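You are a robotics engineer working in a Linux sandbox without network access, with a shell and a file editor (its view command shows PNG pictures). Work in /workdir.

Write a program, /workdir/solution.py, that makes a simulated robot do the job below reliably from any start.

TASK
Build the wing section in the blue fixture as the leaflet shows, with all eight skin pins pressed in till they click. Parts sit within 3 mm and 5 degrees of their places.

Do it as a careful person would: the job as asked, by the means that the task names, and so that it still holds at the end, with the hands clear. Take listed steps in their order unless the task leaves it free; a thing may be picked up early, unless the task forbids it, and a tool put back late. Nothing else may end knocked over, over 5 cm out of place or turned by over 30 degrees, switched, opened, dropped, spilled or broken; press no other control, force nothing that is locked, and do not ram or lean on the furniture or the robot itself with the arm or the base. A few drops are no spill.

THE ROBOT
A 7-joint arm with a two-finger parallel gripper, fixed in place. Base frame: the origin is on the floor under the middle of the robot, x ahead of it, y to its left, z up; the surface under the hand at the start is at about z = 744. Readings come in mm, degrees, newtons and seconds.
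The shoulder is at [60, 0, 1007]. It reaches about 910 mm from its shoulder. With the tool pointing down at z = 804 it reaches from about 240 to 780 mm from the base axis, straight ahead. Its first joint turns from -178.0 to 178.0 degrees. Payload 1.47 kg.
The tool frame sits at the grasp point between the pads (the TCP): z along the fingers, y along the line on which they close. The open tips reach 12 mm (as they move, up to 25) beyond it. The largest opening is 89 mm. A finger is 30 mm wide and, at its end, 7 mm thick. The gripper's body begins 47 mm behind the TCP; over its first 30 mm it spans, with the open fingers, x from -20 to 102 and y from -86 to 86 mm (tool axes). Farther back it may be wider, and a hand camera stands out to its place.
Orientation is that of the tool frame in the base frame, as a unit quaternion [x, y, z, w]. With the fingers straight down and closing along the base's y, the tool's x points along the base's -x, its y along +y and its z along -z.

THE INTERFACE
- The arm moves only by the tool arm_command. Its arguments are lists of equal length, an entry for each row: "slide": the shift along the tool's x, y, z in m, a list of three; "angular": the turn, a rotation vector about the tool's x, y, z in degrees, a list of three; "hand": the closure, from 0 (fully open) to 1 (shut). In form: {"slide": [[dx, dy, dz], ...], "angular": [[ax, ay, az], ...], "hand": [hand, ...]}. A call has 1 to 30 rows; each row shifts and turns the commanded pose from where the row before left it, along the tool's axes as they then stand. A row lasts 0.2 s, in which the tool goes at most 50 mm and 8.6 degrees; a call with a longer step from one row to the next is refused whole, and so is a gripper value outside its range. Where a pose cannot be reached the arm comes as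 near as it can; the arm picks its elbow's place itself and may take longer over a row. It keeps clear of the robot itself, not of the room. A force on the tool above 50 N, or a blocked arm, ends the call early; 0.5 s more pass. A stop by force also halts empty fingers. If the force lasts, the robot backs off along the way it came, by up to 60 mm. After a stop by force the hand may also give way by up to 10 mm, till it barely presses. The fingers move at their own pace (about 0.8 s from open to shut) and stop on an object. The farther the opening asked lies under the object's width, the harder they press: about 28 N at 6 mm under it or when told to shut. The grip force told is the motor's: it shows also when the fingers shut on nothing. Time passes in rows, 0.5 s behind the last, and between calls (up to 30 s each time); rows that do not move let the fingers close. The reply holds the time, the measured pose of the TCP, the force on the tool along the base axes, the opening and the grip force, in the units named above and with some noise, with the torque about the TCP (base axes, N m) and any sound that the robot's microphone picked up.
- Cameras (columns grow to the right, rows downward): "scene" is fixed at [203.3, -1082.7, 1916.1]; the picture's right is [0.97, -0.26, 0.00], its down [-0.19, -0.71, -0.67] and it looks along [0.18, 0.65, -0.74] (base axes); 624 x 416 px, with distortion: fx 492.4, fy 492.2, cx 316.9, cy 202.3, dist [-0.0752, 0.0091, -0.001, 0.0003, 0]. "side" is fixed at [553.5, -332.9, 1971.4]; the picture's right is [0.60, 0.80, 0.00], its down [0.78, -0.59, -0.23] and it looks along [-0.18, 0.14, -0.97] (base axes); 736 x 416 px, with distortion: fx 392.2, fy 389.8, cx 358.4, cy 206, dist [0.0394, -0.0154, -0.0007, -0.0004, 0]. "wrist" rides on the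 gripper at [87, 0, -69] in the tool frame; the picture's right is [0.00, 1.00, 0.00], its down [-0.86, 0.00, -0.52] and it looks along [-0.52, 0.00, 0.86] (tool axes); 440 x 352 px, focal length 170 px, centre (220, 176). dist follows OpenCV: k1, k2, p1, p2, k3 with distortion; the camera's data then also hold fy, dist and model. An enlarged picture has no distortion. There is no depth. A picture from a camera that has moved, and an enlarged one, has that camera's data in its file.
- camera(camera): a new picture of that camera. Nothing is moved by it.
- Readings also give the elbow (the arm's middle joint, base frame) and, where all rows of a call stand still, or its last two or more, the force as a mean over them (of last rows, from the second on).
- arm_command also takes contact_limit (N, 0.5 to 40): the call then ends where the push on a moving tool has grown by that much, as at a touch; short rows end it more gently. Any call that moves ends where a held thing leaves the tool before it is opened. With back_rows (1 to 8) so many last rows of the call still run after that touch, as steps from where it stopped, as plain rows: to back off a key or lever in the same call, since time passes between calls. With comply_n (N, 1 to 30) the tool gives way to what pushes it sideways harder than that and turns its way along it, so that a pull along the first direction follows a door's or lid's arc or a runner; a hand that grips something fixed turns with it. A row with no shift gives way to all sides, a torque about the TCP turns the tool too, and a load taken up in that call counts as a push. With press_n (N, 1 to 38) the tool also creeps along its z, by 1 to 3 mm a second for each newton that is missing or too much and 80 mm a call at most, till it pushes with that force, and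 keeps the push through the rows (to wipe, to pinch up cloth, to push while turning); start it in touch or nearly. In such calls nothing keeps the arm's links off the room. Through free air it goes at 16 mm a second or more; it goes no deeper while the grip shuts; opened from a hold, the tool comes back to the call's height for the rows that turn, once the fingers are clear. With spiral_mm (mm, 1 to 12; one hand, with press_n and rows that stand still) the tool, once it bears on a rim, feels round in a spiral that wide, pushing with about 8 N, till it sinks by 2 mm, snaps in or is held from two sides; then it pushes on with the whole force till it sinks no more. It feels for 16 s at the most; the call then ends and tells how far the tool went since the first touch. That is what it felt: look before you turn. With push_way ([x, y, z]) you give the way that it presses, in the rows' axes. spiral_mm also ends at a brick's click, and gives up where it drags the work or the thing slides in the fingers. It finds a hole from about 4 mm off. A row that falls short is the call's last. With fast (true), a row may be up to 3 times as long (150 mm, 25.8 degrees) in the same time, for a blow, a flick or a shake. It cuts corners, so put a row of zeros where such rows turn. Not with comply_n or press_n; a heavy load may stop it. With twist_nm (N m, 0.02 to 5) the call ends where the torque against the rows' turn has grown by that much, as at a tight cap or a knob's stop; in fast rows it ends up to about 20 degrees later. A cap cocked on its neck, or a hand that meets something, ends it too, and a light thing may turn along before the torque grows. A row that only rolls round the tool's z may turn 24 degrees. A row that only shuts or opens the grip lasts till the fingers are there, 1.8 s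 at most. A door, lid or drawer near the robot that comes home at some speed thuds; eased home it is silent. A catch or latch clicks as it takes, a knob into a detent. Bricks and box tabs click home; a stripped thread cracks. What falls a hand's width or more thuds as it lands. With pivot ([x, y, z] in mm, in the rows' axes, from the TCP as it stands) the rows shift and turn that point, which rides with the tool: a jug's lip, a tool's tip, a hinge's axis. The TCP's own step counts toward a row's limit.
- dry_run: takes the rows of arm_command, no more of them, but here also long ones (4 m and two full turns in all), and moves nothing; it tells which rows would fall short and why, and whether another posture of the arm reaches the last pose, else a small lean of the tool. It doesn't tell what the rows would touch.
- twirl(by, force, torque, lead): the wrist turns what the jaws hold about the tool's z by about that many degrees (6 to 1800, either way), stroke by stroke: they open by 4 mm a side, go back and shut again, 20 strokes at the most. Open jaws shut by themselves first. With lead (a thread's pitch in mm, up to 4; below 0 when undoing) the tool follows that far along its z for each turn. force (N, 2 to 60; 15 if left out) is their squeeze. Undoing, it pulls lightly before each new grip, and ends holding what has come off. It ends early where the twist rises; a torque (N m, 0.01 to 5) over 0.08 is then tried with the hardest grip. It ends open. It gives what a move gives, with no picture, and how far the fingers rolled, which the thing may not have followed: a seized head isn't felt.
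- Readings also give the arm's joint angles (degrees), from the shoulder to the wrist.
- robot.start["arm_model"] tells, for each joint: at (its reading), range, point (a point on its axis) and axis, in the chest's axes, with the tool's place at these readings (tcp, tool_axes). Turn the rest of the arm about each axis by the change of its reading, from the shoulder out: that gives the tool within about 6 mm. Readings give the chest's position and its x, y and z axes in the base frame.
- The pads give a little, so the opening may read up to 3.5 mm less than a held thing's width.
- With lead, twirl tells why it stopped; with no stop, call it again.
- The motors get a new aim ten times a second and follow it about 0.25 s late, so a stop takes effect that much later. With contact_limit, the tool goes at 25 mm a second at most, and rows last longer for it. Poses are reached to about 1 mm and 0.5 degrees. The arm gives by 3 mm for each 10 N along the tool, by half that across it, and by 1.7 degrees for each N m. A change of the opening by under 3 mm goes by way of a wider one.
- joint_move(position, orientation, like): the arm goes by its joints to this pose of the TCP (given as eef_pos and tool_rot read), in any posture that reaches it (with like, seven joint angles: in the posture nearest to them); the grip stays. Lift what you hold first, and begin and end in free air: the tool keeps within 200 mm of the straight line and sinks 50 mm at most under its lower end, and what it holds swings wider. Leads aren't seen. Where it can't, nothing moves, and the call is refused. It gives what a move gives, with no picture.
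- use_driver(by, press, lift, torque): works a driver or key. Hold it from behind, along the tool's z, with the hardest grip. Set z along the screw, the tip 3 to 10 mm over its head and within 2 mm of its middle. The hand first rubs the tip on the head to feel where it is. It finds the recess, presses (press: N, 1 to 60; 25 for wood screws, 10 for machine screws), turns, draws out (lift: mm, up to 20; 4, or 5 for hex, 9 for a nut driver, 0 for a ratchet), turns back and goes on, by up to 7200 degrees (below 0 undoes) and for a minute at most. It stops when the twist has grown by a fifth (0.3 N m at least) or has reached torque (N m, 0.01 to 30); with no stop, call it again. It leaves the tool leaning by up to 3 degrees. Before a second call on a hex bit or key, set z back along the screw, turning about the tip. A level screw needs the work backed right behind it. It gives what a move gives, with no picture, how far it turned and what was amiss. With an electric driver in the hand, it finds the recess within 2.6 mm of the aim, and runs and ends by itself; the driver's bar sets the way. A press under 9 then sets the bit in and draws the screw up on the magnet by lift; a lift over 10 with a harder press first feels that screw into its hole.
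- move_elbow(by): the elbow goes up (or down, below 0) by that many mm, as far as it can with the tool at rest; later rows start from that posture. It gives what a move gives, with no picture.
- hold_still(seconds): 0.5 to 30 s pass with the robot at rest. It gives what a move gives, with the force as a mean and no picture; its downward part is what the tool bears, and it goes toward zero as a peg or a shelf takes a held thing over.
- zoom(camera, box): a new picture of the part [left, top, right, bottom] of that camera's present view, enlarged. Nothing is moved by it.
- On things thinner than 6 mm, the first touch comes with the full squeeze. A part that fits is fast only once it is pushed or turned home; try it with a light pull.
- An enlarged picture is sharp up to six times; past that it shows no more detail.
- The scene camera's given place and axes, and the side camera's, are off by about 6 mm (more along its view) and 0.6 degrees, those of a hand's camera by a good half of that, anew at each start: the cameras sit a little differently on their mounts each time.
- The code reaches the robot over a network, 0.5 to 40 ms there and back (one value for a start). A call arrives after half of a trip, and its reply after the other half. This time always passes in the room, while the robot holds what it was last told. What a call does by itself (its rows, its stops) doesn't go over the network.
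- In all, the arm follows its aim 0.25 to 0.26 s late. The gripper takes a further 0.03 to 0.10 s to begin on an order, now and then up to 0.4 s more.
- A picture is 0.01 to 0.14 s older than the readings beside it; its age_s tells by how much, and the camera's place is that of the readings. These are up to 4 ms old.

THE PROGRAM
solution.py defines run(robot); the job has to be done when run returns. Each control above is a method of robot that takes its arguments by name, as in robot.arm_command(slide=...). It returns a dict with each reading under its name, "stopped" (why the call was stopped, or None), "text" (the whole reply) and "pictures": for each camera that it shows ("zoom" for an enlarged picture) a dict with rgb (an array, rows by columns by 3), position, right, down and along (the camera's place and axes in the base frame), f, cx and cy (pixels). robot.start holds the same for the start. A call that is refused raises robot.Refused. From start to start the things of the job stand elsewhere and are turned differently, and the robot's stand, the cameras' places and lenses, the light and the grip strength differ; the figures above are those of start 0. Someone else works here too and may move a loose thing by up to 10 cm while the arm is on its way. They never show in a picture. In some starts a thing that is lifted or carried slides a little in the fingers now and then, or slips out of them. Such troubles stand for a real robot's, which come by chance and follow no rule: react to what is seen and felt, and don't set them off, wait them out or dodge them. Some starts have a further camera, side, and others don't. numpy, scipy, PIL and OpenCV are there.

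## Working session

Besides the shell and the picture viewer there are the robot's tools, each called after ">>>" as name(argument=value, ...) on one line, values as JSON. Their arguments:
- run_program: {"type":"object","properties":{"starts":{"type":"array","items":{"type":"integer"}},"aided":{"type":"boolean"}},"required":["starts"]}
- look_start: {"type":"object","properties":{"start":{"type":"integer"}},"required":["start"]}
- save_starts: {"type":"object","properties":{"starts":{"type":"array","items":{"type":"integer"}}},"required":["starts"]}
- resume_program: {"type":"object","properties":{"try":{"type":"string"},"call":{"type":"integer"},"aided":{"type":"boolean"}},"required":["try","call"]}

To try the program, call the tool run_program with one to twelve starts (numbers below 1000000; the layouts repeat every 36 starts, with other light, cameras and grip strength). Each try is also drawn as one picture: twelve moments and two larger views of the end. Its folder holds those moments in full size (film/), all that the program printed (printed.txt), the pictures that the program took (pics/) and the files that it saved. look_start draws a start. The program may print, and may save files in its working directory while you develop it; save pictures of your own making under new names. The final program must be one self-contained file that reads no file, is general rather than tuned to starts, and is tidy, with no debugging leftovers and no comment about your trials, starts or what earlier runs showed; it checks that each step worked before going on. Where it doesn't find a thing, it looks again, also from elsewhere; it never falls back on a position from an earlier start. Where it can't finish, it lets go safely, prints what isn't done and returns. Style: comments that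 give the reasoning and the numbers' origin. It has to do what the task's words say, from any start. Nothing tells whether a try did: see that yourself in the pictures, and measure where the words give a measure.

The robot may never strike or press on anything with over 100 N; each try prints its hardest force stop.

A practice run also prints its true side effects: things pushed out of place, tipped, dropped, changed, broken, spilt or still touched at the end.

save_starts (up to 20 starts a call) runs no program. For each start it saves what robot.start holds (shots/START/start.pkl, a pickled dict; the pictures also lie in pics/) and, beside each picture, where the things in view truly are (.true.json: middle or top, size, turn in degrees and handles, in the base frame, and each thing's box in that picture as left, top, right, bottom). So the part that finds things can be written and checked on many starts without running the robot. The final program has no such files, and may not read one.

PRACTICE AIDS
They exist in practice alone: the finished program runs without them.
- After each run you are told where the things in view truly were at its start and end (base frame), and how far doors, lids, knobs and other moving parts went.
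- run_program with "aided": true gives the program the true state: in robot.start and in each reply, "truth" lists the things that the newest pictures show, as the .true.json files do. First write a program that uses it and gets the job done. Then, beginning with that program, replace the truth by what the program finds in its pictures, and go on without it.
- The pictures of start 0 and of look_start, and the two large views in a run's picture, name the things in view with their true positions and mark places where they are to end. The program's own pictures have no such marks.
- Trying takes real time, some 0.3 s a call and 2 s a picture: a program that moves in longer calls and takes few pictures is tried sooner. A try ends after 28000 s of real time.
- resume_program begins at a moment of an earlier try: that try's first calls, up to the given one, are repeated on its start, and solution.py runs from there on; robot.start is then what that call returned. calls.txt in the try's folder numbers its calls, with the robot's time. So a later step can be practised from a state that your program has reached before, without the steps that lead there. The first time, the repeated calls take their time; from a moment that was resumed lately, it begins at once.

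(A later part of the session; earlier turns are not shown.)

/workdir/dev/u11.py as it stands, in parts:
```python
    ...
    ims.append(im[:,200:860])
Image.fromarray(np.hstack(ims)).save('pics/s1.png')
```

>>> run_program(starts=[436,437,438,439,444,445,446,447,448,449,450,451])

```text
start 436: the program ran to its end; ended at 511 s after 403 calls; force stops 0; side effects: none; picture: runs/033_start436/film.png
truly, at the start (base frame, mm): wing rib middle [116.0, 665.0, 773.0], turned -45.0 degrees; wing rib middle [140.0, 641.0, 773.0], turned -45.0 degrees; wing rib middle [165.0, 617.0, 773.0], turned -45.0 degrees; wing rib middle [189.0, 593.0, 773.0], turned -45.0 degrees; wing rib middle [213.0, 569.0, 773.0], turned -45.0 degrees; wing spar middle [494.0, 324.0, 758.0], turned 42.0 degrees; stringer middle [-2.0, 748.0, 746.0], turned -129.0 degrees; wing spar middle [484.0, 235.0, 758.0], turned 38.0 degrees; stringer middle [37.0, 685.0, 746.0], turned 32.0 degrees; skin panel middle [578.0, 159.0, 754.0], turned 47.0 degrees; skin pin middle [584.0, 15.0, 771.0], turned 45.0 degrees; skin pin middle [610.0, 41.0, 771.0], turned 45.0 degrees; skin pin middle [635.0, 66.0, 771.0], turned 45.0 degrees; skin pin middle [660.0, 92.0, 771.0], turned 45.0 degrees; skin pin middle [686.0, 117.0, 771.0], turned 45.0 degrees; skin pin middle [711.0, 143.0, 771.0], turned 45.0 degrees
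truly, at the end (base frame, mm): wing rib middle [291.0, 504.0, 777.0], turned -45.0 degrees; wing rib middle [325.0, 470.0, 777.0], turned -45.0 degrees; wing rib middle [359.0, 436.0, 777.0], turned -45.0 degrees; wing rib middle [393.0, 402.0, 777.0], turned -45.0 degrees; wing rib middle [427.0, 369.0, 777.0], turned -45.0 degrees; wing spar middle [308.0, 385.0, 784.0], turned 135.0 degrees; stringer middle [337.0, 413.0, 796.0], turned 135.0 degrees; wing spar middle [393.0, 470.0, 784.0], turned 135.0 degrees; stringer middle [365.0, 442.0, 796.0], turned 135.0 degrees; skin panel middle [350.0, 427.0, 817.0], turned 135.0 degrees; skin pin middle [325.0, 369.0, 817.0], turned 90.0 degrees; skin pin middle [410.0, 453.0, 817.0], turned 45.0 degrees; skin pin middle [291.0, 402.0, 817.0], turned 45.0 degrees; skin pin middle [376.0, 487.0, 816.0], turned 45.0 degrees; skin pin middle [257.0, 436.0, 817.0], turned 45.0 degrees; skin pin middle [342.0, 521.0, 817.0], turned 46.0 degrees
The wing section is built and all eight pins are home.

start 437: the program ran to its end; ended at 565 s after 444 calls; force stops 0; side effects: none; picture: runs/033_start437/film.png
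truly, at the start (base frame, mm): wing rib middle [552.0, 388.0, 773.0], turned -90.0 degrees; wing rib middle [552.0, 354.0, 773.0], turned -90.0 degrees; wing rib middle [552.0, 320.0, 773.0], turned -90.0 degrees; wing rib middle [552.0, 286.0, 773.0], turned -90.0 degrees; wing rib middle [552.0, 252.0, 773.0], turned -90.0 degrees; wing spar middle [570.0, -141.0, 758.0], turned 0.0 degrees; stringer middle [548.0, 421.0, 746.0], turned 2.0 degrees; wing spar middle [494.0, -191.0, 758.0], turned -174.0 degrees; stringer middle [688.0, 507.0, 746.0], turned 176.0 degrees; skin panel middle [523.0, -304.0, 754.0], turned -1.0 degrees; skin pin middle [424.0, -402.0, 771.0], turned 0.0 degrees; skin pin middle [460.0, -402.0, 771.0], turned 0.0 degrees; skin pin middle [496.0, -402.0, 771.0], turned 0.0 degrees; skin pin middle [532.0, -402.0, 771.0], turned 0.0 degrees; skin pin middle [568.0, -402.0, 771.0], turned 0.0 degrees; skin pin middle [604.0, -402.0, 771.0], turned 0.0 degrees
truly, at the end (base frame, mm): wing rib middle [563.0, 151.0, 777.0], turned -90.0 degrees; wing rib middle [563.0, 103.0, 777.0], turned -90.0 degrees; wing rib middle [563.0, 55.0, 777.0], turned -90.0 degrees; wing rib middle [563.0, 7.0, 777.0], turned -90.0 degrees; wing rib middle [563.0, -41.0, 777.0], turned -90.0 degrees; wing spar middle [490.0, 55.0, 784.0], turned 90.0 degrees; stringer middle [530.0, 56.0, 796.0], turned -90.0 degrees; wing spar middle [610.0, 55.0, 784.0], turned -90.0 degrees; stringer middle [570.0, 56.0, 796.0], turned 90.0 degrees; skin panel middle [550.0, 55.0, 817.0], turned 90.0 degrees; skin pin middle [610.0, 79.0, 817.0], turned 45.0 degrees; skin pin middle [610.0, 127.0, 817.0], turned 45.0 degrees; skin pin middle [490.0, 127.0, 817.0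], turned 45.0 degrees; skin pin middle [490.0, 79.0, 817.0], turned 45.0 degrees; skin pin middle [610.0, 31.0, 817.0], turned 45.0 degrees; skin pin middle [490.0, 31.0, 817.0], turned 45.0 degrees
The wing section is built and all eight pins are home.

start 438: the program ran to its end; ended at 535 s after 406 calls; force stops 0; side effects: none; picture: runs/033_start438/film.png
truly, at the start (base frame, mm): wing rib middle [502.0, 388.0, 773.0], turned -90.0 degrees; wing rib middle [502.0, 354.0, 773.0], turned -90.0 degrees; wing rib middle [502.0, 320.0, 773.0], turned -90.0 degrees; wing rib middle [502.0, 286.0, 773.0], turned -90.0 degrees; wing rib middle [502.0, 252.0, 773.0], turned -90.0 degrees; wing spar middle [448.0, -126.0, 758.0], turned -173.0 degrees; stringer middle [590.0, 430.0, 746.0], turned -1.0 degrees; wing spar middle [657.0, -46.0, 758.0], turned 88.0 degrees; stringer middle [513.0, 548.0, 746.0], turned 159.0 degrees; skin panel middle [496.0, -288.0, 754.0], turned -178.0 degrees; skin pin middle [374.0, -402.0, 771.0], turned 0.0 degrees; skin pin middle [410.0, -402.0, 771.0], turned 0.0 degrees; skin pin middle [446.0, -402.0, 771.0], turned 0.0 degrees; skin pin middle [482.0, -402.0, 771.0], turned 0.0 degrees; skin pin middle [518.0, -402.0, 771.0], turned 0.0 degrees; skin pin middle [554.0, -402.0, 771.0], turned 0.0 degrees
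truly, at the end (base frame, mm): wing rib middle [513.0, 151.0, 777.0], turned -90.0 degrees; wing rib middle [513.0, 103.0, 777.0], turned -90.0 degrees; wing rib middle [513.0, 55.0, 777.0], turned -90.0 degrees; wing rib middle [513.0, 7.0, 777.0], turned -90.0 degrees; wing rib middle [513.0, -41.0, 777.0], turned -90.0 degrees; wing spar middle [560.0, 55.0, 784.0], turned 90.0 degrees; stringer middle [520.0, 56.0, 796.0], turned 90.0 degrees; wing spar middle [440.0, 55.0, 784.0], turned -90.0 degrees; stringer middle [480.0, 55.0, 796.0], turned 90.0 degrees; skin panel middle [500.0, 55.0, 817.0], turned -90.0 degrees; skin pin middle [440.0, 31.0, 817.0], turned 45.0 degrees; skin pin middle [440.0, 79.0, 817.0], turned 45.0 degrees; skin pin middle [560.0, 127.0, 817.0], turned 45.0 degrees; skin pin middle [440.0, 127.0, 817.0], turned 45.0 degrees; skin pin middle [560.0, 79.0, 816.0], turned 45.0 degrees; skin pin middle [560.0, 31.0, 817.0], turned 45.0 degrees
The wing section is built and all eight pins are home.

start 439: the program ran to its end; ended at 541 s after 408 calls; force stops 0; side effects: none; picture: runs/033_start439/film.png
truly, at the start (base frame, mm): wing rib middle [452.0, 388.0, 773.0], turned -90.0 degrees; wing rib middle [452.0, 354.0, 773.0], turned -90.0 degrees; wing rib middle [452.0, 320.0, 773.0], turned -90.0 degrees; wing rib middle [452.0, 286.0, 773.0], turned -90.0 degrees; wing rib middle [452.0, 252.0, 773.0], turned -90.0 degrees; wing spar middle [422.0, -127.0, 758.0], turned 7.0 degrees; stringer middle [443.0, 466.0, 746.0], turned 180.0 degrees; wing spar middle [453.0, -177.0, 758.0], turned 0.0 degrees; stringer middle [407.0, 545.0, 746.0], turned -172.0 degrees; skin panel middle [581.0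, -277.0, 754.0], turned -177.0 degrees; skin pin middle [324.0, -402.0, 771.0], turned 0.0 degrees; skin pin middle [360.0, -402.0, 771.0], turned 0.0 degrees; skin pin middle [396.0, -402.0, 771.0], turned 0.0 degrees; skin pin middle [432.0, -402.0, 771.0], turned 0.0 degrees; skin pin middle [468.0, -402.0, 771.0], turned 0.0 degrees; skin pin middle [504.0, -402.0, 771.0], turned 0.0 degrees
truly, at the end (base frame, mm): wing rib middle [462.0, 151.0, 777.0], turned -90.0 degrees; wing rib middle [462.0, 103.0, 777.0], turned -90.0 degrees; wing rib middle [462.0, 55.0, 777.0], turned -90.0 degrees; wing rib middle [462.0, 7.0, 777.0], turned -90.0 degrees; wing rib middle [462.0, -41.0, 777.0], turned -90.0 degrees; wing spar middle [390.0, 55.0, 784.0], turned -90.0 degrees; stringer middle [430.0, 55.0, 796.0], turned -90.0 degrees; wing spar middle [510.0, 55.0, 784.0], turned 90.0 degrees; stringer middle [470.0, 55.0, 796.0], turned -90.0 degrees; skin panel middle [450.0, 55.0, 817.0], turned -90.0 degrees; skin pin middle [390.0, -17.0, 817.0], turned 45.0 degrees; skin pin middle [510.0, -17.0, 817.0], turned 45.0 degrees; skin pin middle [510.0, 31.0, 817.0], turned 45.0 degrees; skin pin middle [390.0, 127.0, 817.0], turned 45.0 degrees; skin pin middle [510.0, 127.0, 817.0], turned 45.0 degrees; skin pin middle [510.0, 79.0, 817.0], turned 45.0 degrees
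The wing section is built and all eight pins are home.

start 444: the program ran to its end; ended at 638 s after 486 calls; force stops 0; side effects: none; picture: runs/033_start444/film.png
truly, at the start (base frame, mm): wing rib middle [116.0, 594.0, 773.0], turned -45.0 degrees; wing rib middle [140.0, 570.0, 773.0], turned -45.0 degrees; wing rib middle [165.0, 546.0, 773.0], turned -45.0 degrees; wing rib middle [189.0, 522.0, 773.0], turned -45.0 degrees; wing rib middle [213.0, 498.0, 773.0], turned -45.0 degrees; wing spar middle [497.0, 253.0, 758.0], turned 37.0 degrees; stringer middle [91.0, 645.0, 746.0], turned 50.0 degrees; wing spar middle [489.0, 173.0, 758.0], turned 43.0 degrees; stringer middle [-5.0, 668.0, 746.0], turned -152.0 degrees; skin panel middle [627.0, 123.0, 754.0], turned 47.0 degrees; skin pin middle [584.0, -55.0, 771.0], turned 45.0 degrees; skin pin middle [610.0, -30.0, 771.0], turned 45.0 degrees; skin pin middle [635.0, -4.0, 771.0], turned 45.0 degrees; skin pin middle [660.0, 21.0, 771.0], turned 45.0 degrees; skin pin middle [686.0, 47.0, 771.0], turned 45.0 degrees; skin pin middle [711.0, 72.0, 771.0], turned 45.0 degrees
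truly, at the end (base frame, mm): wing rib middle [291.0, 434.0, 777.0], turned -45.0 degrees; wing rib middle [325.0, 400.0, 777.0], turned -45.0 degrees; wing rib middle [359.0, 366.0, 777.0], turned -45.0 degrees; wing rib middle [393.0, 332.0, 777.0], turned -45.0 degrees; wing rib middle [427.0, 298.0, 777.0], turned -45.0 degrees; wing spar middle [393.0, 399.0, 784.0], turned 135.0 degrees; stringer middle [365.0, 371.0, 796.0], turned 135.0 degrees; wing spar middle [308.0, 315.0, 784.0], turned 135.0 degrees; stringer middle [336.0, 342.0, 796.0], turned -45.0 degrees; skin panel middle [350.0, 357.0, 817.0], turned 135.0 degrees; skin pin middle [444.0, 349.0, 817.0], turned 150.0 degrees; skin pin middle [325.0, 298.0, 817.0], turned 29.0 degrees; skin pin middle [410.0, 382.0, 817.0], turned 45.0 degrees; skin pin middle [291.0, 332.0, 817.0], turned 45.0 degrees; skin pin middle [376.0, 416.0, 817.0], turned 45.0 degrees; skin pin middle [257.0, 366.0, 817.0], turned 45.0 degrees
Trying again: stopped on the way: the held thing left the tool; the commanded pose is now the measured one
Trying again: stopped on the way: stopped in row 8: the held thing left the tool; the commanded pose is now the measured one
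The wing section is built and all eight pins are home.

start 445: the program ran to its end; ended at 560 s after 439 calls; force stops 0; side effects: none; picture: runs/033_start445/film.png
truly, at the start (base frame, mm): wing rib middle [502.0, 438.0, 773.0], turned -90.0 degrees; wing rib middle [502.0, 404.0, 773.0], turned -90.0 degrees; wing rib middle [502.0, 370.0, 773.0], turned -90.0 degrees; wing rib middle [502.0, 336.0, 773.0], turned -90.0 degrees; wing rib middle [502.0, 302.0, 773.0], turned -90.0 degrees; wing spar middle [560.0, -74.0, 758.0], turned 12.0 degrees; stringer middle [486.0, 484.0, 746.0], turned 0.0 degrees; wing spar middle [500.0, -129.0, 758.0], turned 0.0 degrees; stringer middle [438.0, 565.0, 746.0], turned 154.0 degrees; skin panel middle [522.0, -239.0, 754.0], turned 4.0 degrees; skin pin middle [374.0, -352.0, 771.0], turned 0.0 degrees; skin pin middle [410.0, -352.0, 771.0], turned 0.0 degrees; skin pin middle [446.0, -352.0, 771.0], turned 0.0 degrees; skin pin middle [482.0, -352.0, 771.0], turned 0.0 degrees; skin pin middle [518.0, -352.0, 771.0], turned 0.0 degrees; skin pin middle [554.0, -352.0, 771.0], turned 0.0 degrees
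truly, at the end (base frame, mm): wing rib middle [512.0, 201.0, 777.0], turned -90.0 degrees; wing rib middle [512.0, 153.0, 777.0], turned -90.0 degrees; wing rib middle [513.0, 105.0, 777.0], turned -90.0 degrees; wing rib middle [513.0, 57.0, 777.0], turned -90.0 degrees; wing rib middle [513.0, 9.0, 777.0], turned -90.0 degrees; wing spar middle [440.0, 105.0, 784.0], turned 90.0 degrees; stringer middle [520.0, 106.0, 796.0], turned 90.0 degrees; wing spar middle [560.0, 105.0, 784.0], turned 90.0 degrees; stringer middle [480.0, 105.0, 796.0], turned -90.0 degrees; skin panel middle [500.0, 105.0, 817.0], turned 90.0 degrees; skin pin middle [560.0, 129.0, 817.0], turned 45.0 degrees; skin pin middle [560.0, 177.0, 817.0], turned 45.0 degrees; skin pin middle [440.0, 177.0, 817.0], turned 90.0 degrees; skin pin middle [440.0, 129.0, 817.0], turned 45.0 degrees; skin pin middle [560.0, 81.0, 817.0], turned 45.0 degrees; skin pin middle [441.0, 81.0, 817.0], turned 45.0 degrees
Trying again: the spar slipped out of the fingers
The wing section is built and all eight pins are home.

start 446: the program ran to its end; ended at 566 s after 442 calls; force stops 0; side effects: none; picture: runs/033_start446/film.png
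truly, at the start (base frame, mm): wing rib middle [185.0, 593.0, 773.0], turned -45.0 degrees; wing rib middle [211.0, 570.0, 773.0], turned -45.0 degrees; wing rib middle [235.0, 546.0, 773.0], turned -45.0 degrees; wing rib middle [259.0, 522.0, 773.0], turned -45.0 degrees; wing rib middle [283.0, 498.0, 773.0], turned -45.0 degrees; wing spar middle [524.0, 224.0, 758.0], turned -141.0 degrees; stringer middle [130.0, 613.0, 746.0], turned 49.0 degrees; wing spar middle [600.0, 226.0, 758.0], turned 43.0 degrees; stringer middle [111.0, 700.0, 746.0], turned 63.0 degrees; skin panel middle [673.0, 120.0, 754.0], turned 52.0 degrees; skin pin middle [655.0, -55.0, 771.0], turned 45.0 degrees; skin pin middle [680.0, -30.0, 771.0], turned 45.0 degrees; skin pin middle [706.0, -4.0, 771.0], turned 45.0 degrees; skin pin middle [731.0, 21.0, 771.0], turned 45.0 degrees; skin pin middle [757.0, 47.0, 771.0], turned 45.0 degrees; skin pin middle [782.0, 72.0, 771.0], turned 45.0 degrees
truly, at the end (base frame, mm): wing rib middle [362.0, 434.0, 777.0], turned -45.0 degrees; wing rib middle [396.0, 400.0, 777.0], turned -45.0 degrees; wing rib middle [430.0, 366.0, 777.0], turned -45.0 degrees; wing rib middle [464.0, 332.0, 777.0], turned -45.0 degrees; wing rib middle [498.0, 298.0, 777.0], turned -45.0 degrees; wing spar middle [378.0, 315.0, 784.0], turned -45.0 degrees; stringer middle [436.0, 371.0, 796.0], turned -45.0 degrees; wing spar middle [463.0, 400.0, 784.0], turned -45.0 degrees; stringer middle [406.0, 343.0, 796.0], turned -45.0 degrees; skin panel middle [420.0, 357.0, 817.0], turned -45.0 degrees; skin pin middle [361.0, 331.0, 817.0], turned 90.0 degrees; skin pin middle [446.0, 417.0, 817.0], turned 45.0 degrees; skin pin middle [327.0, 365.0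, 817.0], turned 46.0 degrees; skin pin middle [412.0, 451.0, 817.0], turned 45.0 degrees; skin pin middle [480.0, 383.0, 817.0], turned 90.0 degrees; skin pin middle [395.0, 298.0, 817.0], turned 90.0 degrees
Trying again: the stringer does not lie between the fingers as planned
The wing section is built and all eight pins are home.

start 447: the program ran to its end; ended at 539 s after 408 calls; force stops 0; side effects: none; picture: runs/033_start447/film.png
truly, at the start (base frame, mm): wing rib middle [452.0, 338.0, 773.0], turned -90.0 degrees; wing rib middle [452.0, 304.0, 773.0], turned -90.0 degrees; wing rib middle [452.0, 270.0, 773.0], turned -90.0 degrees; wing rib middle [452.0, 236.0, 773.0], turned -90.0 degrees; wing rib middle [452.0, 202.0, 773.0], turned -90.0 degrees; wing spar middle [432.0, -177.0, 758.0], turned -1.0 degrees; stringer middle [495.0, 412.0, 746.0], turned 17.0 degrees; wing spar middle [480.0, -239.0, 758.0], turned -6.0 degrees; stringer middle [477.0, 516.0, 746.0], turned -159.0 degrees; skin panel middle [439.0, -358.0, 754.0], turned 0.0 degrees; skin pin middle [324.0, -452.0, 771.0], turned 0.0 degrees; skin pin middle [360.0, -452.0, 771.0], turned 0.0 degrees; skin pin middle [396.0, -452.0, 771.0], turned 0.0 degrees; skin pin middle [432.0, -452.0, 771.0], turned 0.0 degrees; skin pin middle [468.0, -452.0, 771.0], turned 0.0 degrees; skin pin middle [504.0, -452.0, 771.0], turned 0.0 degrees
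truly, at the end (base frame, mm): wing rib middle [463.0, 101.0, 777.0], turned -90.0 degrees; wing rib middle [463.0, 53.0, 777.0], turned -90.0 degrees; wing rib middle [463.0, 5.0, 777.0], turned -90.0 degrees; wing rib middle [462.0, -43.0, 777.0], turned -90.0 degrees; wing rib middle [463.0, -91.0, 777.0], turned -90.0 degrees; wing spar middle [390.0, 5.0, 784.0], turned 90.0 degrees; stringer middle [470.0, 4.0, 796.0], turned 90.0 degrees; wing spar middle [510.0, 5.0, 784.0], turned 90.0 degrees; stringer middle [430.0, 5.0, 796.0], turned -90.0 degrees; skin panel middle [450.0, 5.0, 817.0], turned 90.0 degrees; skin pin middle [390.0, -68.0, 817.0], turned 45.0 degrees; skin pin middle [510.0, -67.0, 816.0], turned 45.0 degrees; skin pin middle [390.0, -19.0, 817.0], turned 45.0 degrees; skin pin middle [510.0, -19.0, 817.0], turned 45.0 degrees; skin pin middle [510.0, 29.0, 817.0], turned 45.0 degrees; skin pin middle [510.0, 77.0, 817.0], turned 45.0 degrees
The wing section is built and all eight pins are home.

start 448: the program ran to its end; ended at 537 s after 407 calls; force stops 0; side effects: none; picture: runs/033_start448/film.png
truly, at the start (base frame, mm): wing rib middle [452.0, 238.0, 773.0], turned -90.0 degrees; wing rib middle [452.0, 204.0, 773.0], turned -90.0 degrees; wing rib middle [452.0, 170.0, 773.0], turned -90.0 degrees; wing rib middle [452.0, 136.0, 773.0], turned -90.0 degrees; wing rib middle [452.0, 102.0, 773.0], turned -90.0 degrees; wing spar middle [402.0, -273.0, 758.0], turned -10.0 degrees; stringer middle [519.0, 303.0, 746.0], turned -10.0 degrees; wing spar middle [394.0, -331.0, 758.0], turned 3.0 degrees; stringer middle [461.0, 400.0, 746.0], turned 159.0 degrees; skin panel middle [483.0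, -441.0, 754.0], turned 4.0 degrees; skin pin middle [324.0, -552.0, 771.0], turned 0.0 degrees; skin pin middle [360.0, -552.0, 771.0], turned 0.0 degrees; skin pin middle [396.0, -552.0, 771.0], turned 0.0 degrees; skin pin middle [432.0, -552.0, 771.0], turned 0.0 degrees; skin pin middle [468.0, -552.0, 771.0], turned 0.0 degrees; skin pin middle [504.0, -552.0, 771.0], turned 0.0 degrees
truly, at the end (base frame, mm): wing rib middle [463.0, 1.0, 777.0], turned -90.0 degrees; wing rib middle [463.0, -47.0, 777.0], turned -90.0 degrees; wing rib middle [462.0, -95.0, 777.0], turned -90.0 degrees; wing rib middle [462.0, -143.0, 777.0], turned -90.0 degrees; wing rib middle [462.0, -191.0, 777.0], turned -90.0 degrees; wing spar middle [390.0, -95.0, 784.0], turned -90.0 degrees; stringer middle [470.0, -95.0, 796.0], turned -90.0 degrees; wing spar middle [510.0, -95.0, 784.0], turned -90.0 degrees; stringer middle [430.0, -94.0, 796.0], turned 90.0 degrees; skin panel middle [450.0, -95.0, 817.0], turned -90.0 degrees; skin pin middle [510.0, -119.0, 817.0], turned 45.0 degrees; skin pin middle [390.0, -71.0, 817.0], turned 45.0 degrees; skin pin middle [510.0, -71.0, 817.0], turned 45.0 degrees; skin pin middle [390.0, -23.0, 817.0], turned 45.0 degrees; skin pin middle [510.0, -23.0, 817.0], turned 45.0 degrees; skin pin middle [390.0, -119.0, 817.0], turned 45.0 degrees
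The wing section is built and all eight pins are home.

start 449: the program ran to its end; ended at 580 s after 439 calls; force stops 0; side effects: none; picture: runs/033_start449/film.png
truly, at the start (base frame, mm): wing rib middle [223.0, 559.0, 773.0], turned -45.0 degrees; wing rib middle [247.0, 535.0, 773.0], turned -45.0 degrees; wing rib middle [271.0, 511.0, 773.0], turned -45.0 degrees; wing rib middle [295.0, 487.0, 773.0], turned -45.0 degrees; wing rib middle [319.0, 463.0, 773.0], turned -45.0 degrees; wing spar middle [604.0, 193.0, 758.0], turned 43.0 degrees; stringer middle [114.0, 706.0, 746.0], turned 34.0 degrees; wing spar middle [622.0, 156.0, 758.0], turned 45.0 degrees; stringer middle [202.0, 620.0, 746.0], turned 33.0 degrees; skin panel middle [711.0, 101.0, 754.0], turned -139.0 degrees; skin pin middle [690.0, -91.0, 771.0], turned 45.0 degrees; skin pin middle [716.0, -65.0, 771.0], turned 45.0 degrees; skin pin middle [741.0, -40.0, 771.0], turned 45.0 degrees; skin pin middle [767.0, -14.0, 771.0], turned 45.0 degrees; skin pin middle [792.0, 11.0, 771.0], turned 45.0 degrees; skin pin middle [817.0, 37.0, 771.0], turned 45.0 degrees
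truly, at the end (base frame, mm): wing rib middle [397.0, 399.0, 777.0], turned -45.0 degrees; wing rib middle [431.0, 365.0, 777.0], turned -45.0 degrees; wing rib middle [465.0, 331.0, 777.0], turned -45.0 degrees; wing rib middle [499.0, 297.0, 777.0], turned -45.0 degrees; wing rib middle [533.0, 263.0, 777.0], turned -45.0 degrees; wing spar middle [498.0, 364.0, 784.0], turned -45.0 degrees; stringer middle [442.0, 307.0, 796.0], turned -45.0 degrees; wing spar middle [414.0, 280.0, 784.0], turned -45.0 degrees; stringer middle [470.0, 335.0, 796.0], turned -45.0 degrees; skin panel middle [456.0, 322.0, 817.0], turned 135.0 degrees; skin pin middle [481.0, 381.0, 817.0], turned 90.0 degrees; skin pin middle [363.0, 330.0, 817.0], turned 44.0 degrees; skin pin middle [447.0, 415.0, 817.0], turned 45.0 degrees; skin pin middle [515.0, 347.0, 817.0], turned 90.0 degrees; skin pin middle [397.0, 297.0, 817.0], turned 45.0 degrees; skin pin middle [431.0, 263.0, 817.0], turned 90.0 degrees
Trying again: the fingers shut to 0.0 mm, not on the stringer
The wing section is built and all eight pins are home.

start 450: the program ran to its end; ended at 533 s after 408 calls; force stops 0; side effects: none; picture: runs/033_start450/film.png
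truly, at the start (base frame, mm): wing rib middle [402.0, 338.0, 773.0], turned -90.0 degrees; wing rib middle [402.0, 304.0, 773.0], turned -90.0 degrees; wing rib middle [402.0, 270.0, 773.0], turned -90.0 degrees; wing rib middle [402.0, 236.0, 773.0], turned -90.0 degrees; wing rib middle [402.0, 202.0, 773.0], turned -90.0 degrees; wing spar middle [368.0, -171.0, 758.0], turned 7.0 degrees; stringer middle [446.0, 402.0, 746.0], turned -4.0 degrees; wing spar middle [418.0, -240.0, 758.0], turned 0.0 degrees; stringer middle [504.0, 478.0, 746.0], turned -19.0 degrees; skin panel middle [404.0, -351.0, 754.0], turned -3.0 degrees; skin pin middle [274.0, -452.0, 771.0], turned 0.0 degrees; skin pin middle [310.0, -452.0, 771.0], turned 0.0 degrees; skin pin middle [346.0, -452.0, 771.0], turned 0.0 degrees; skin pin middle [382.0, -452.0, 771.0], turned 0.0 degrees; skin pin middle [418.0, -452.0, 771.0], turned 0.0 degrees; skin pin middle [454.0, -452.0, 771.0], turned 0.0 degrees
truly, at the end (base frame, mm): wing rib middle [413.0, 101.0, 777.0], turned -90.0 degrees; wing rib middle [413.0, 53.0, 777.0], turned -90.0 degrees; wing rib middle [413.0, 5.0, 777.0], turned -90.0 degrees; wing rib middle [413.0, -43.0, 777.0], turned -90.0 degrees; wing rib middle [413.0, -91.0, 777.0], turned -90.0 degrees; wing spar middle [341.0, 5.0, 784.0], turned -90.0 degrees; stringer middle [421.0, 5.0, 796.0], turned 90.0 degrees; wing spar middle [460.0, 5.0, 784.0], turned 90.0 degrees; stringer middle [381.0, 5.0, 796.0], turned 90.0 degrees; skin panel middle [400.0, 5.0, 817.0], turned 90.0 degrees; skin pin middle [341.0, -67.0, 817.0], turned 45.0 degrees; skin pin middle [460.0, -67.0, 817.0], turned 45.0 degrees; skin pin middle [341.0, -19.0, 817.0], turned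 45.0 degrees; skin pin middle [460.0, -19.0, 817.0], turned 45.0 degrees; skin pin middle [341.0, 29.0, 817.0], turned 45.0 degrees; skin pin middle [460.0, 29.0, 817.0], turned 45.0 degrees
The wing section is built and all eight pins are home.

start 451: the program ran to its end; ended at 534 s after 407 calls; force stops 0; side effects: none; picture: runs/033_start451/film.png
truly, at the start (base frame, mm): wing rib middle [452.0, 388.0, 773.0], turned -90.0 degrees; wing rib middle [452.0, 354.0, 773.0], turned -90.0 degrees; wing rib middle [452.0, 320.0, 773.0], turned -90.0 degrees; wing rib middle [452.0, 286.0, 773.0], turned -90.0 degrees; wing rib middle [454.0, 252.0, 773.0], turned -90.0 degrees; wing spar middle [509.0, -113.0, 758.0], turned 3.0 degrees; stringer middle [506.0, 425.0, 746.0], turned 0.0 degrees; wing spar middle [472.0, -166.0, 758.0], turned -3.0 degrees; stringer middle [462.0, 525.0, 746.0], turned -7.0 degrees; skin panel middle [432.0, -289.0, 754.0], turned -5.0 degrees; skin pin middle [324.0, -402.0, 771.0], turned 0.0 degrees; skin pin middle [360.0, -402.0, 771.0], turned 0.0 degrees; skin pin middle [396.0, -402.0, 771.0], turned 0.0 degrees; skin pin middle [432.0, -402.0, 771.0], turned 0.0 degrees; skin pin middle [468.0, -402.0, 771.0], turned 0.0 degrees; skin pin middle [504.0, -402.0, 771.0], turned 0.0 degrees
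truly, at the end (base frame, mm): wing rib middle [462.0, 151.0, 777.0], turned -90.0 degrees; wing rib middle [462.0, 103.0, 777.0], turned -90.0 degrees; wing rib middle [462.0, 55.0, 777.0], turned -90.0 degrees; wing rib middle [462.0, 7.0, 777.0], turned -90.0 degrees; wing rib middle [462.0, -41.0, 777.0], turned -90.0 degrees; wing spar middle [390.0, 55.0, 784.0], turned 90.0 degrees; stringer middle [430.0, 56.0, 796.0], turned -90.0 degrees; wing spar middle [510.0, 55.0, 784.0], turned 90.0 degrees; stringer middle [470.0, 56.0, 796.0], turned 90.0 degrees; skin panel middle [450.0, 55.0, 817.0], turned 90.0 degrees; skin pin middle [390.0, -17.0, 817.0], turned 45.0 degrees; skin pin middle [510.0, -17.0, 817.0], turned 45.0 degrees; skin pin middle [390.0, 79.0, 817.0], turned 45.0 degrees; skin pin middle [390.0, 127.0, 817.0], turned 45.0 degrees; skin pin middle [510.0, 127.0, 817.0], turned 45.0 degrees; skin pin middle [510.0, 79.0, 817.0], turned 45.0 degrees
The wing section is built and all eight pins are home.
```

```bash
cd /workdir && for r in 033_start446 033_start449; do echo $r; grep -n "wrist\|camera\|zoom" runs/$r/calls.txt | awk '$2>170 && $2<330' | tr '\n' ';' | cut -c1-1500; echo; done; ls runs/033_start449/pics | sed -n 95,150p | tr '\n' ' '
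```

```text
033_start446
137:137 170.1 s zoom;143:143 176.7 s zoom;146:146 180.4 s zoom;150:150 185.7 s zoom;154:154 190.4 s zoom;157:157 194.0 s zoom;163:163 199.8 s zoom;166:166 204.7 s zoom;170:170 210.1 s zoom;174:174 214.5 s zoom;177:177 217.6 s zoom;183:183 223.5 s zoom;186:186 230.3 s zoom;190:190 235.4 s zoom;196:196 242.7 s zoom;198:198 244.8 s zoom;200:200 247.1 s zoom;202:202 249.4 s zoom;204:204 254.1 s zoom;206:206 256.2 s zoom;208:208 258.6 s zoom;210:210 260.9 s zoom;213:213 264.6 s zoom;217:217 269.9 s zoom;221:221 274.6 s zoom;224:224 278.4 s zoom;230:230 284.2 s zoom;232:232 285.3 s zoom;234:234 286.4 s zoom;237:237 291.0 s zoom;241:241 296.1 s zoom;245:245 301.8 s zoom;248:248 305.3 s zoom;254:254 311.0 s zoom;257:257 315.8 s zoom;261:261 320.9 s zoom;267:267 328.4 s zoom;

033_start449
134:134 173.1 s zoom;137:137 178.0 s zoom;143:143 185.1 s zoom;146:146 189.4 s zoom;150:150 194.5 s zoom;154:154 199.8 s zoom;157:157 205.0 s zoom;163:163 211.1 s zoom;166:166 214.8 s zoom;170:170 220.1 s zoom;174:174 224.8 s zoom;177:177 229.0 s zoom;183:183 234.9 s zoom;186:186 241.1 s zoom;195:195 253.1 s zoom;197:197 255.2 s zoom;199:199 257.6 s zoom;201:201 259.9 s zoom;203:203 264.8 s zoom;205:205 267.0 s zoom;207:207 269.6 s zoom;209:209 272.1 s zoom;212:212 275.6 s zoom;216:216 280.9 s zoom;220:220 285.8 s zoom;223:223 289.7 s zoom;229:229 295.5 s zoom;231:231 296.6 s zoom;233:233 297.7 s zoom;236:236 302.1 s zoom;240:240 307.1 s zoom;244:244 312.7 s zoom;247:247 316.3 s zoom;253:253 322.1 s zoom;256:256 326.9 s zoom;

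178_zoom.json 178_zoom.png 182_zoom.json 182_zoom.png 186_zoom.json 186_zoom.png 192_zoom.json 192_zoom.png 195_zoom.json 195_zoom.png 200_zoom.json 200_zoom.png 204_zoom.json 204_zoom.png 208_zoom.json 208_zoom.png 214_zoom.json 214_zoom.png 217_zoom.json 217_zoom.png 227_zoom.json 227_zoom.png 230_zoom.json 230_zoom.png 232_zoom.json 232_zoom.png 234_zoom.json 234_zoom.png 236_zoom.json 236_zoom.png 238_zoom.json 238_zoom.png 241_zoom.json 241_zoom.png 243_zoom.json 243_zoom.png 246_zoom.json 246_zoom.png 250_zoom.json 250_zoom.png 255_zoom.json 255_zoom.png 258_zoom.json 258_zoom.png 264_zoom.json 264_zoom.png 266_zoom.json 266_zoom.png 268_zoom.json 268_zoom.png 272_zoom.json 272_zoom.png 276_zoom.json 276_zoom.png 280_zoom.json 280_zoom.png 
```

```bash
cd /workdir && cat > dev/w4.py <<'E'
import sys,glob,cv2,numpy as np
rows=[]
for spec in sys.argv[1:]:
    run,a,n=spec.split(':'); fs=[f for f in sorted(glob.glob(f'runs/{run}/pics/*.png')) if int(f.split('/')[-1][:3])>=int(a)][:int(n)]
    ims=[]
    for f in fs:
        im=cv2.resize(cv2.imread(f),(400,320)); cv2.putText(im,run[4:]+' '+f.split('/')[-1][:3],(5,20),0,.6,(0,0,255),2); ims.append(im)
    rows.append(np.hstack(ims))
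w=max(r.shape[1] for r in rows); cv2.imwrite('pics/s1.png',np.vstack([np.pad(r,((0,0),(0,w-r.shape[1]),(0,0))) for r in rows]))
E
ls runs/033_start446/pics | grep png | sed -n 52,62p | tr '\n' ' '; python3 dev/w4.py 033_start449:217:4 033_start446:215:4
```

```text
194_zoom.png 198_zoom.png 203_zoom.png 206_zoom.png 212_zoom.png 216_zoom.png 220_zoom.png 227_zoom.png 229_zoom.png 231_zoom.png 233_zoom.png 
```

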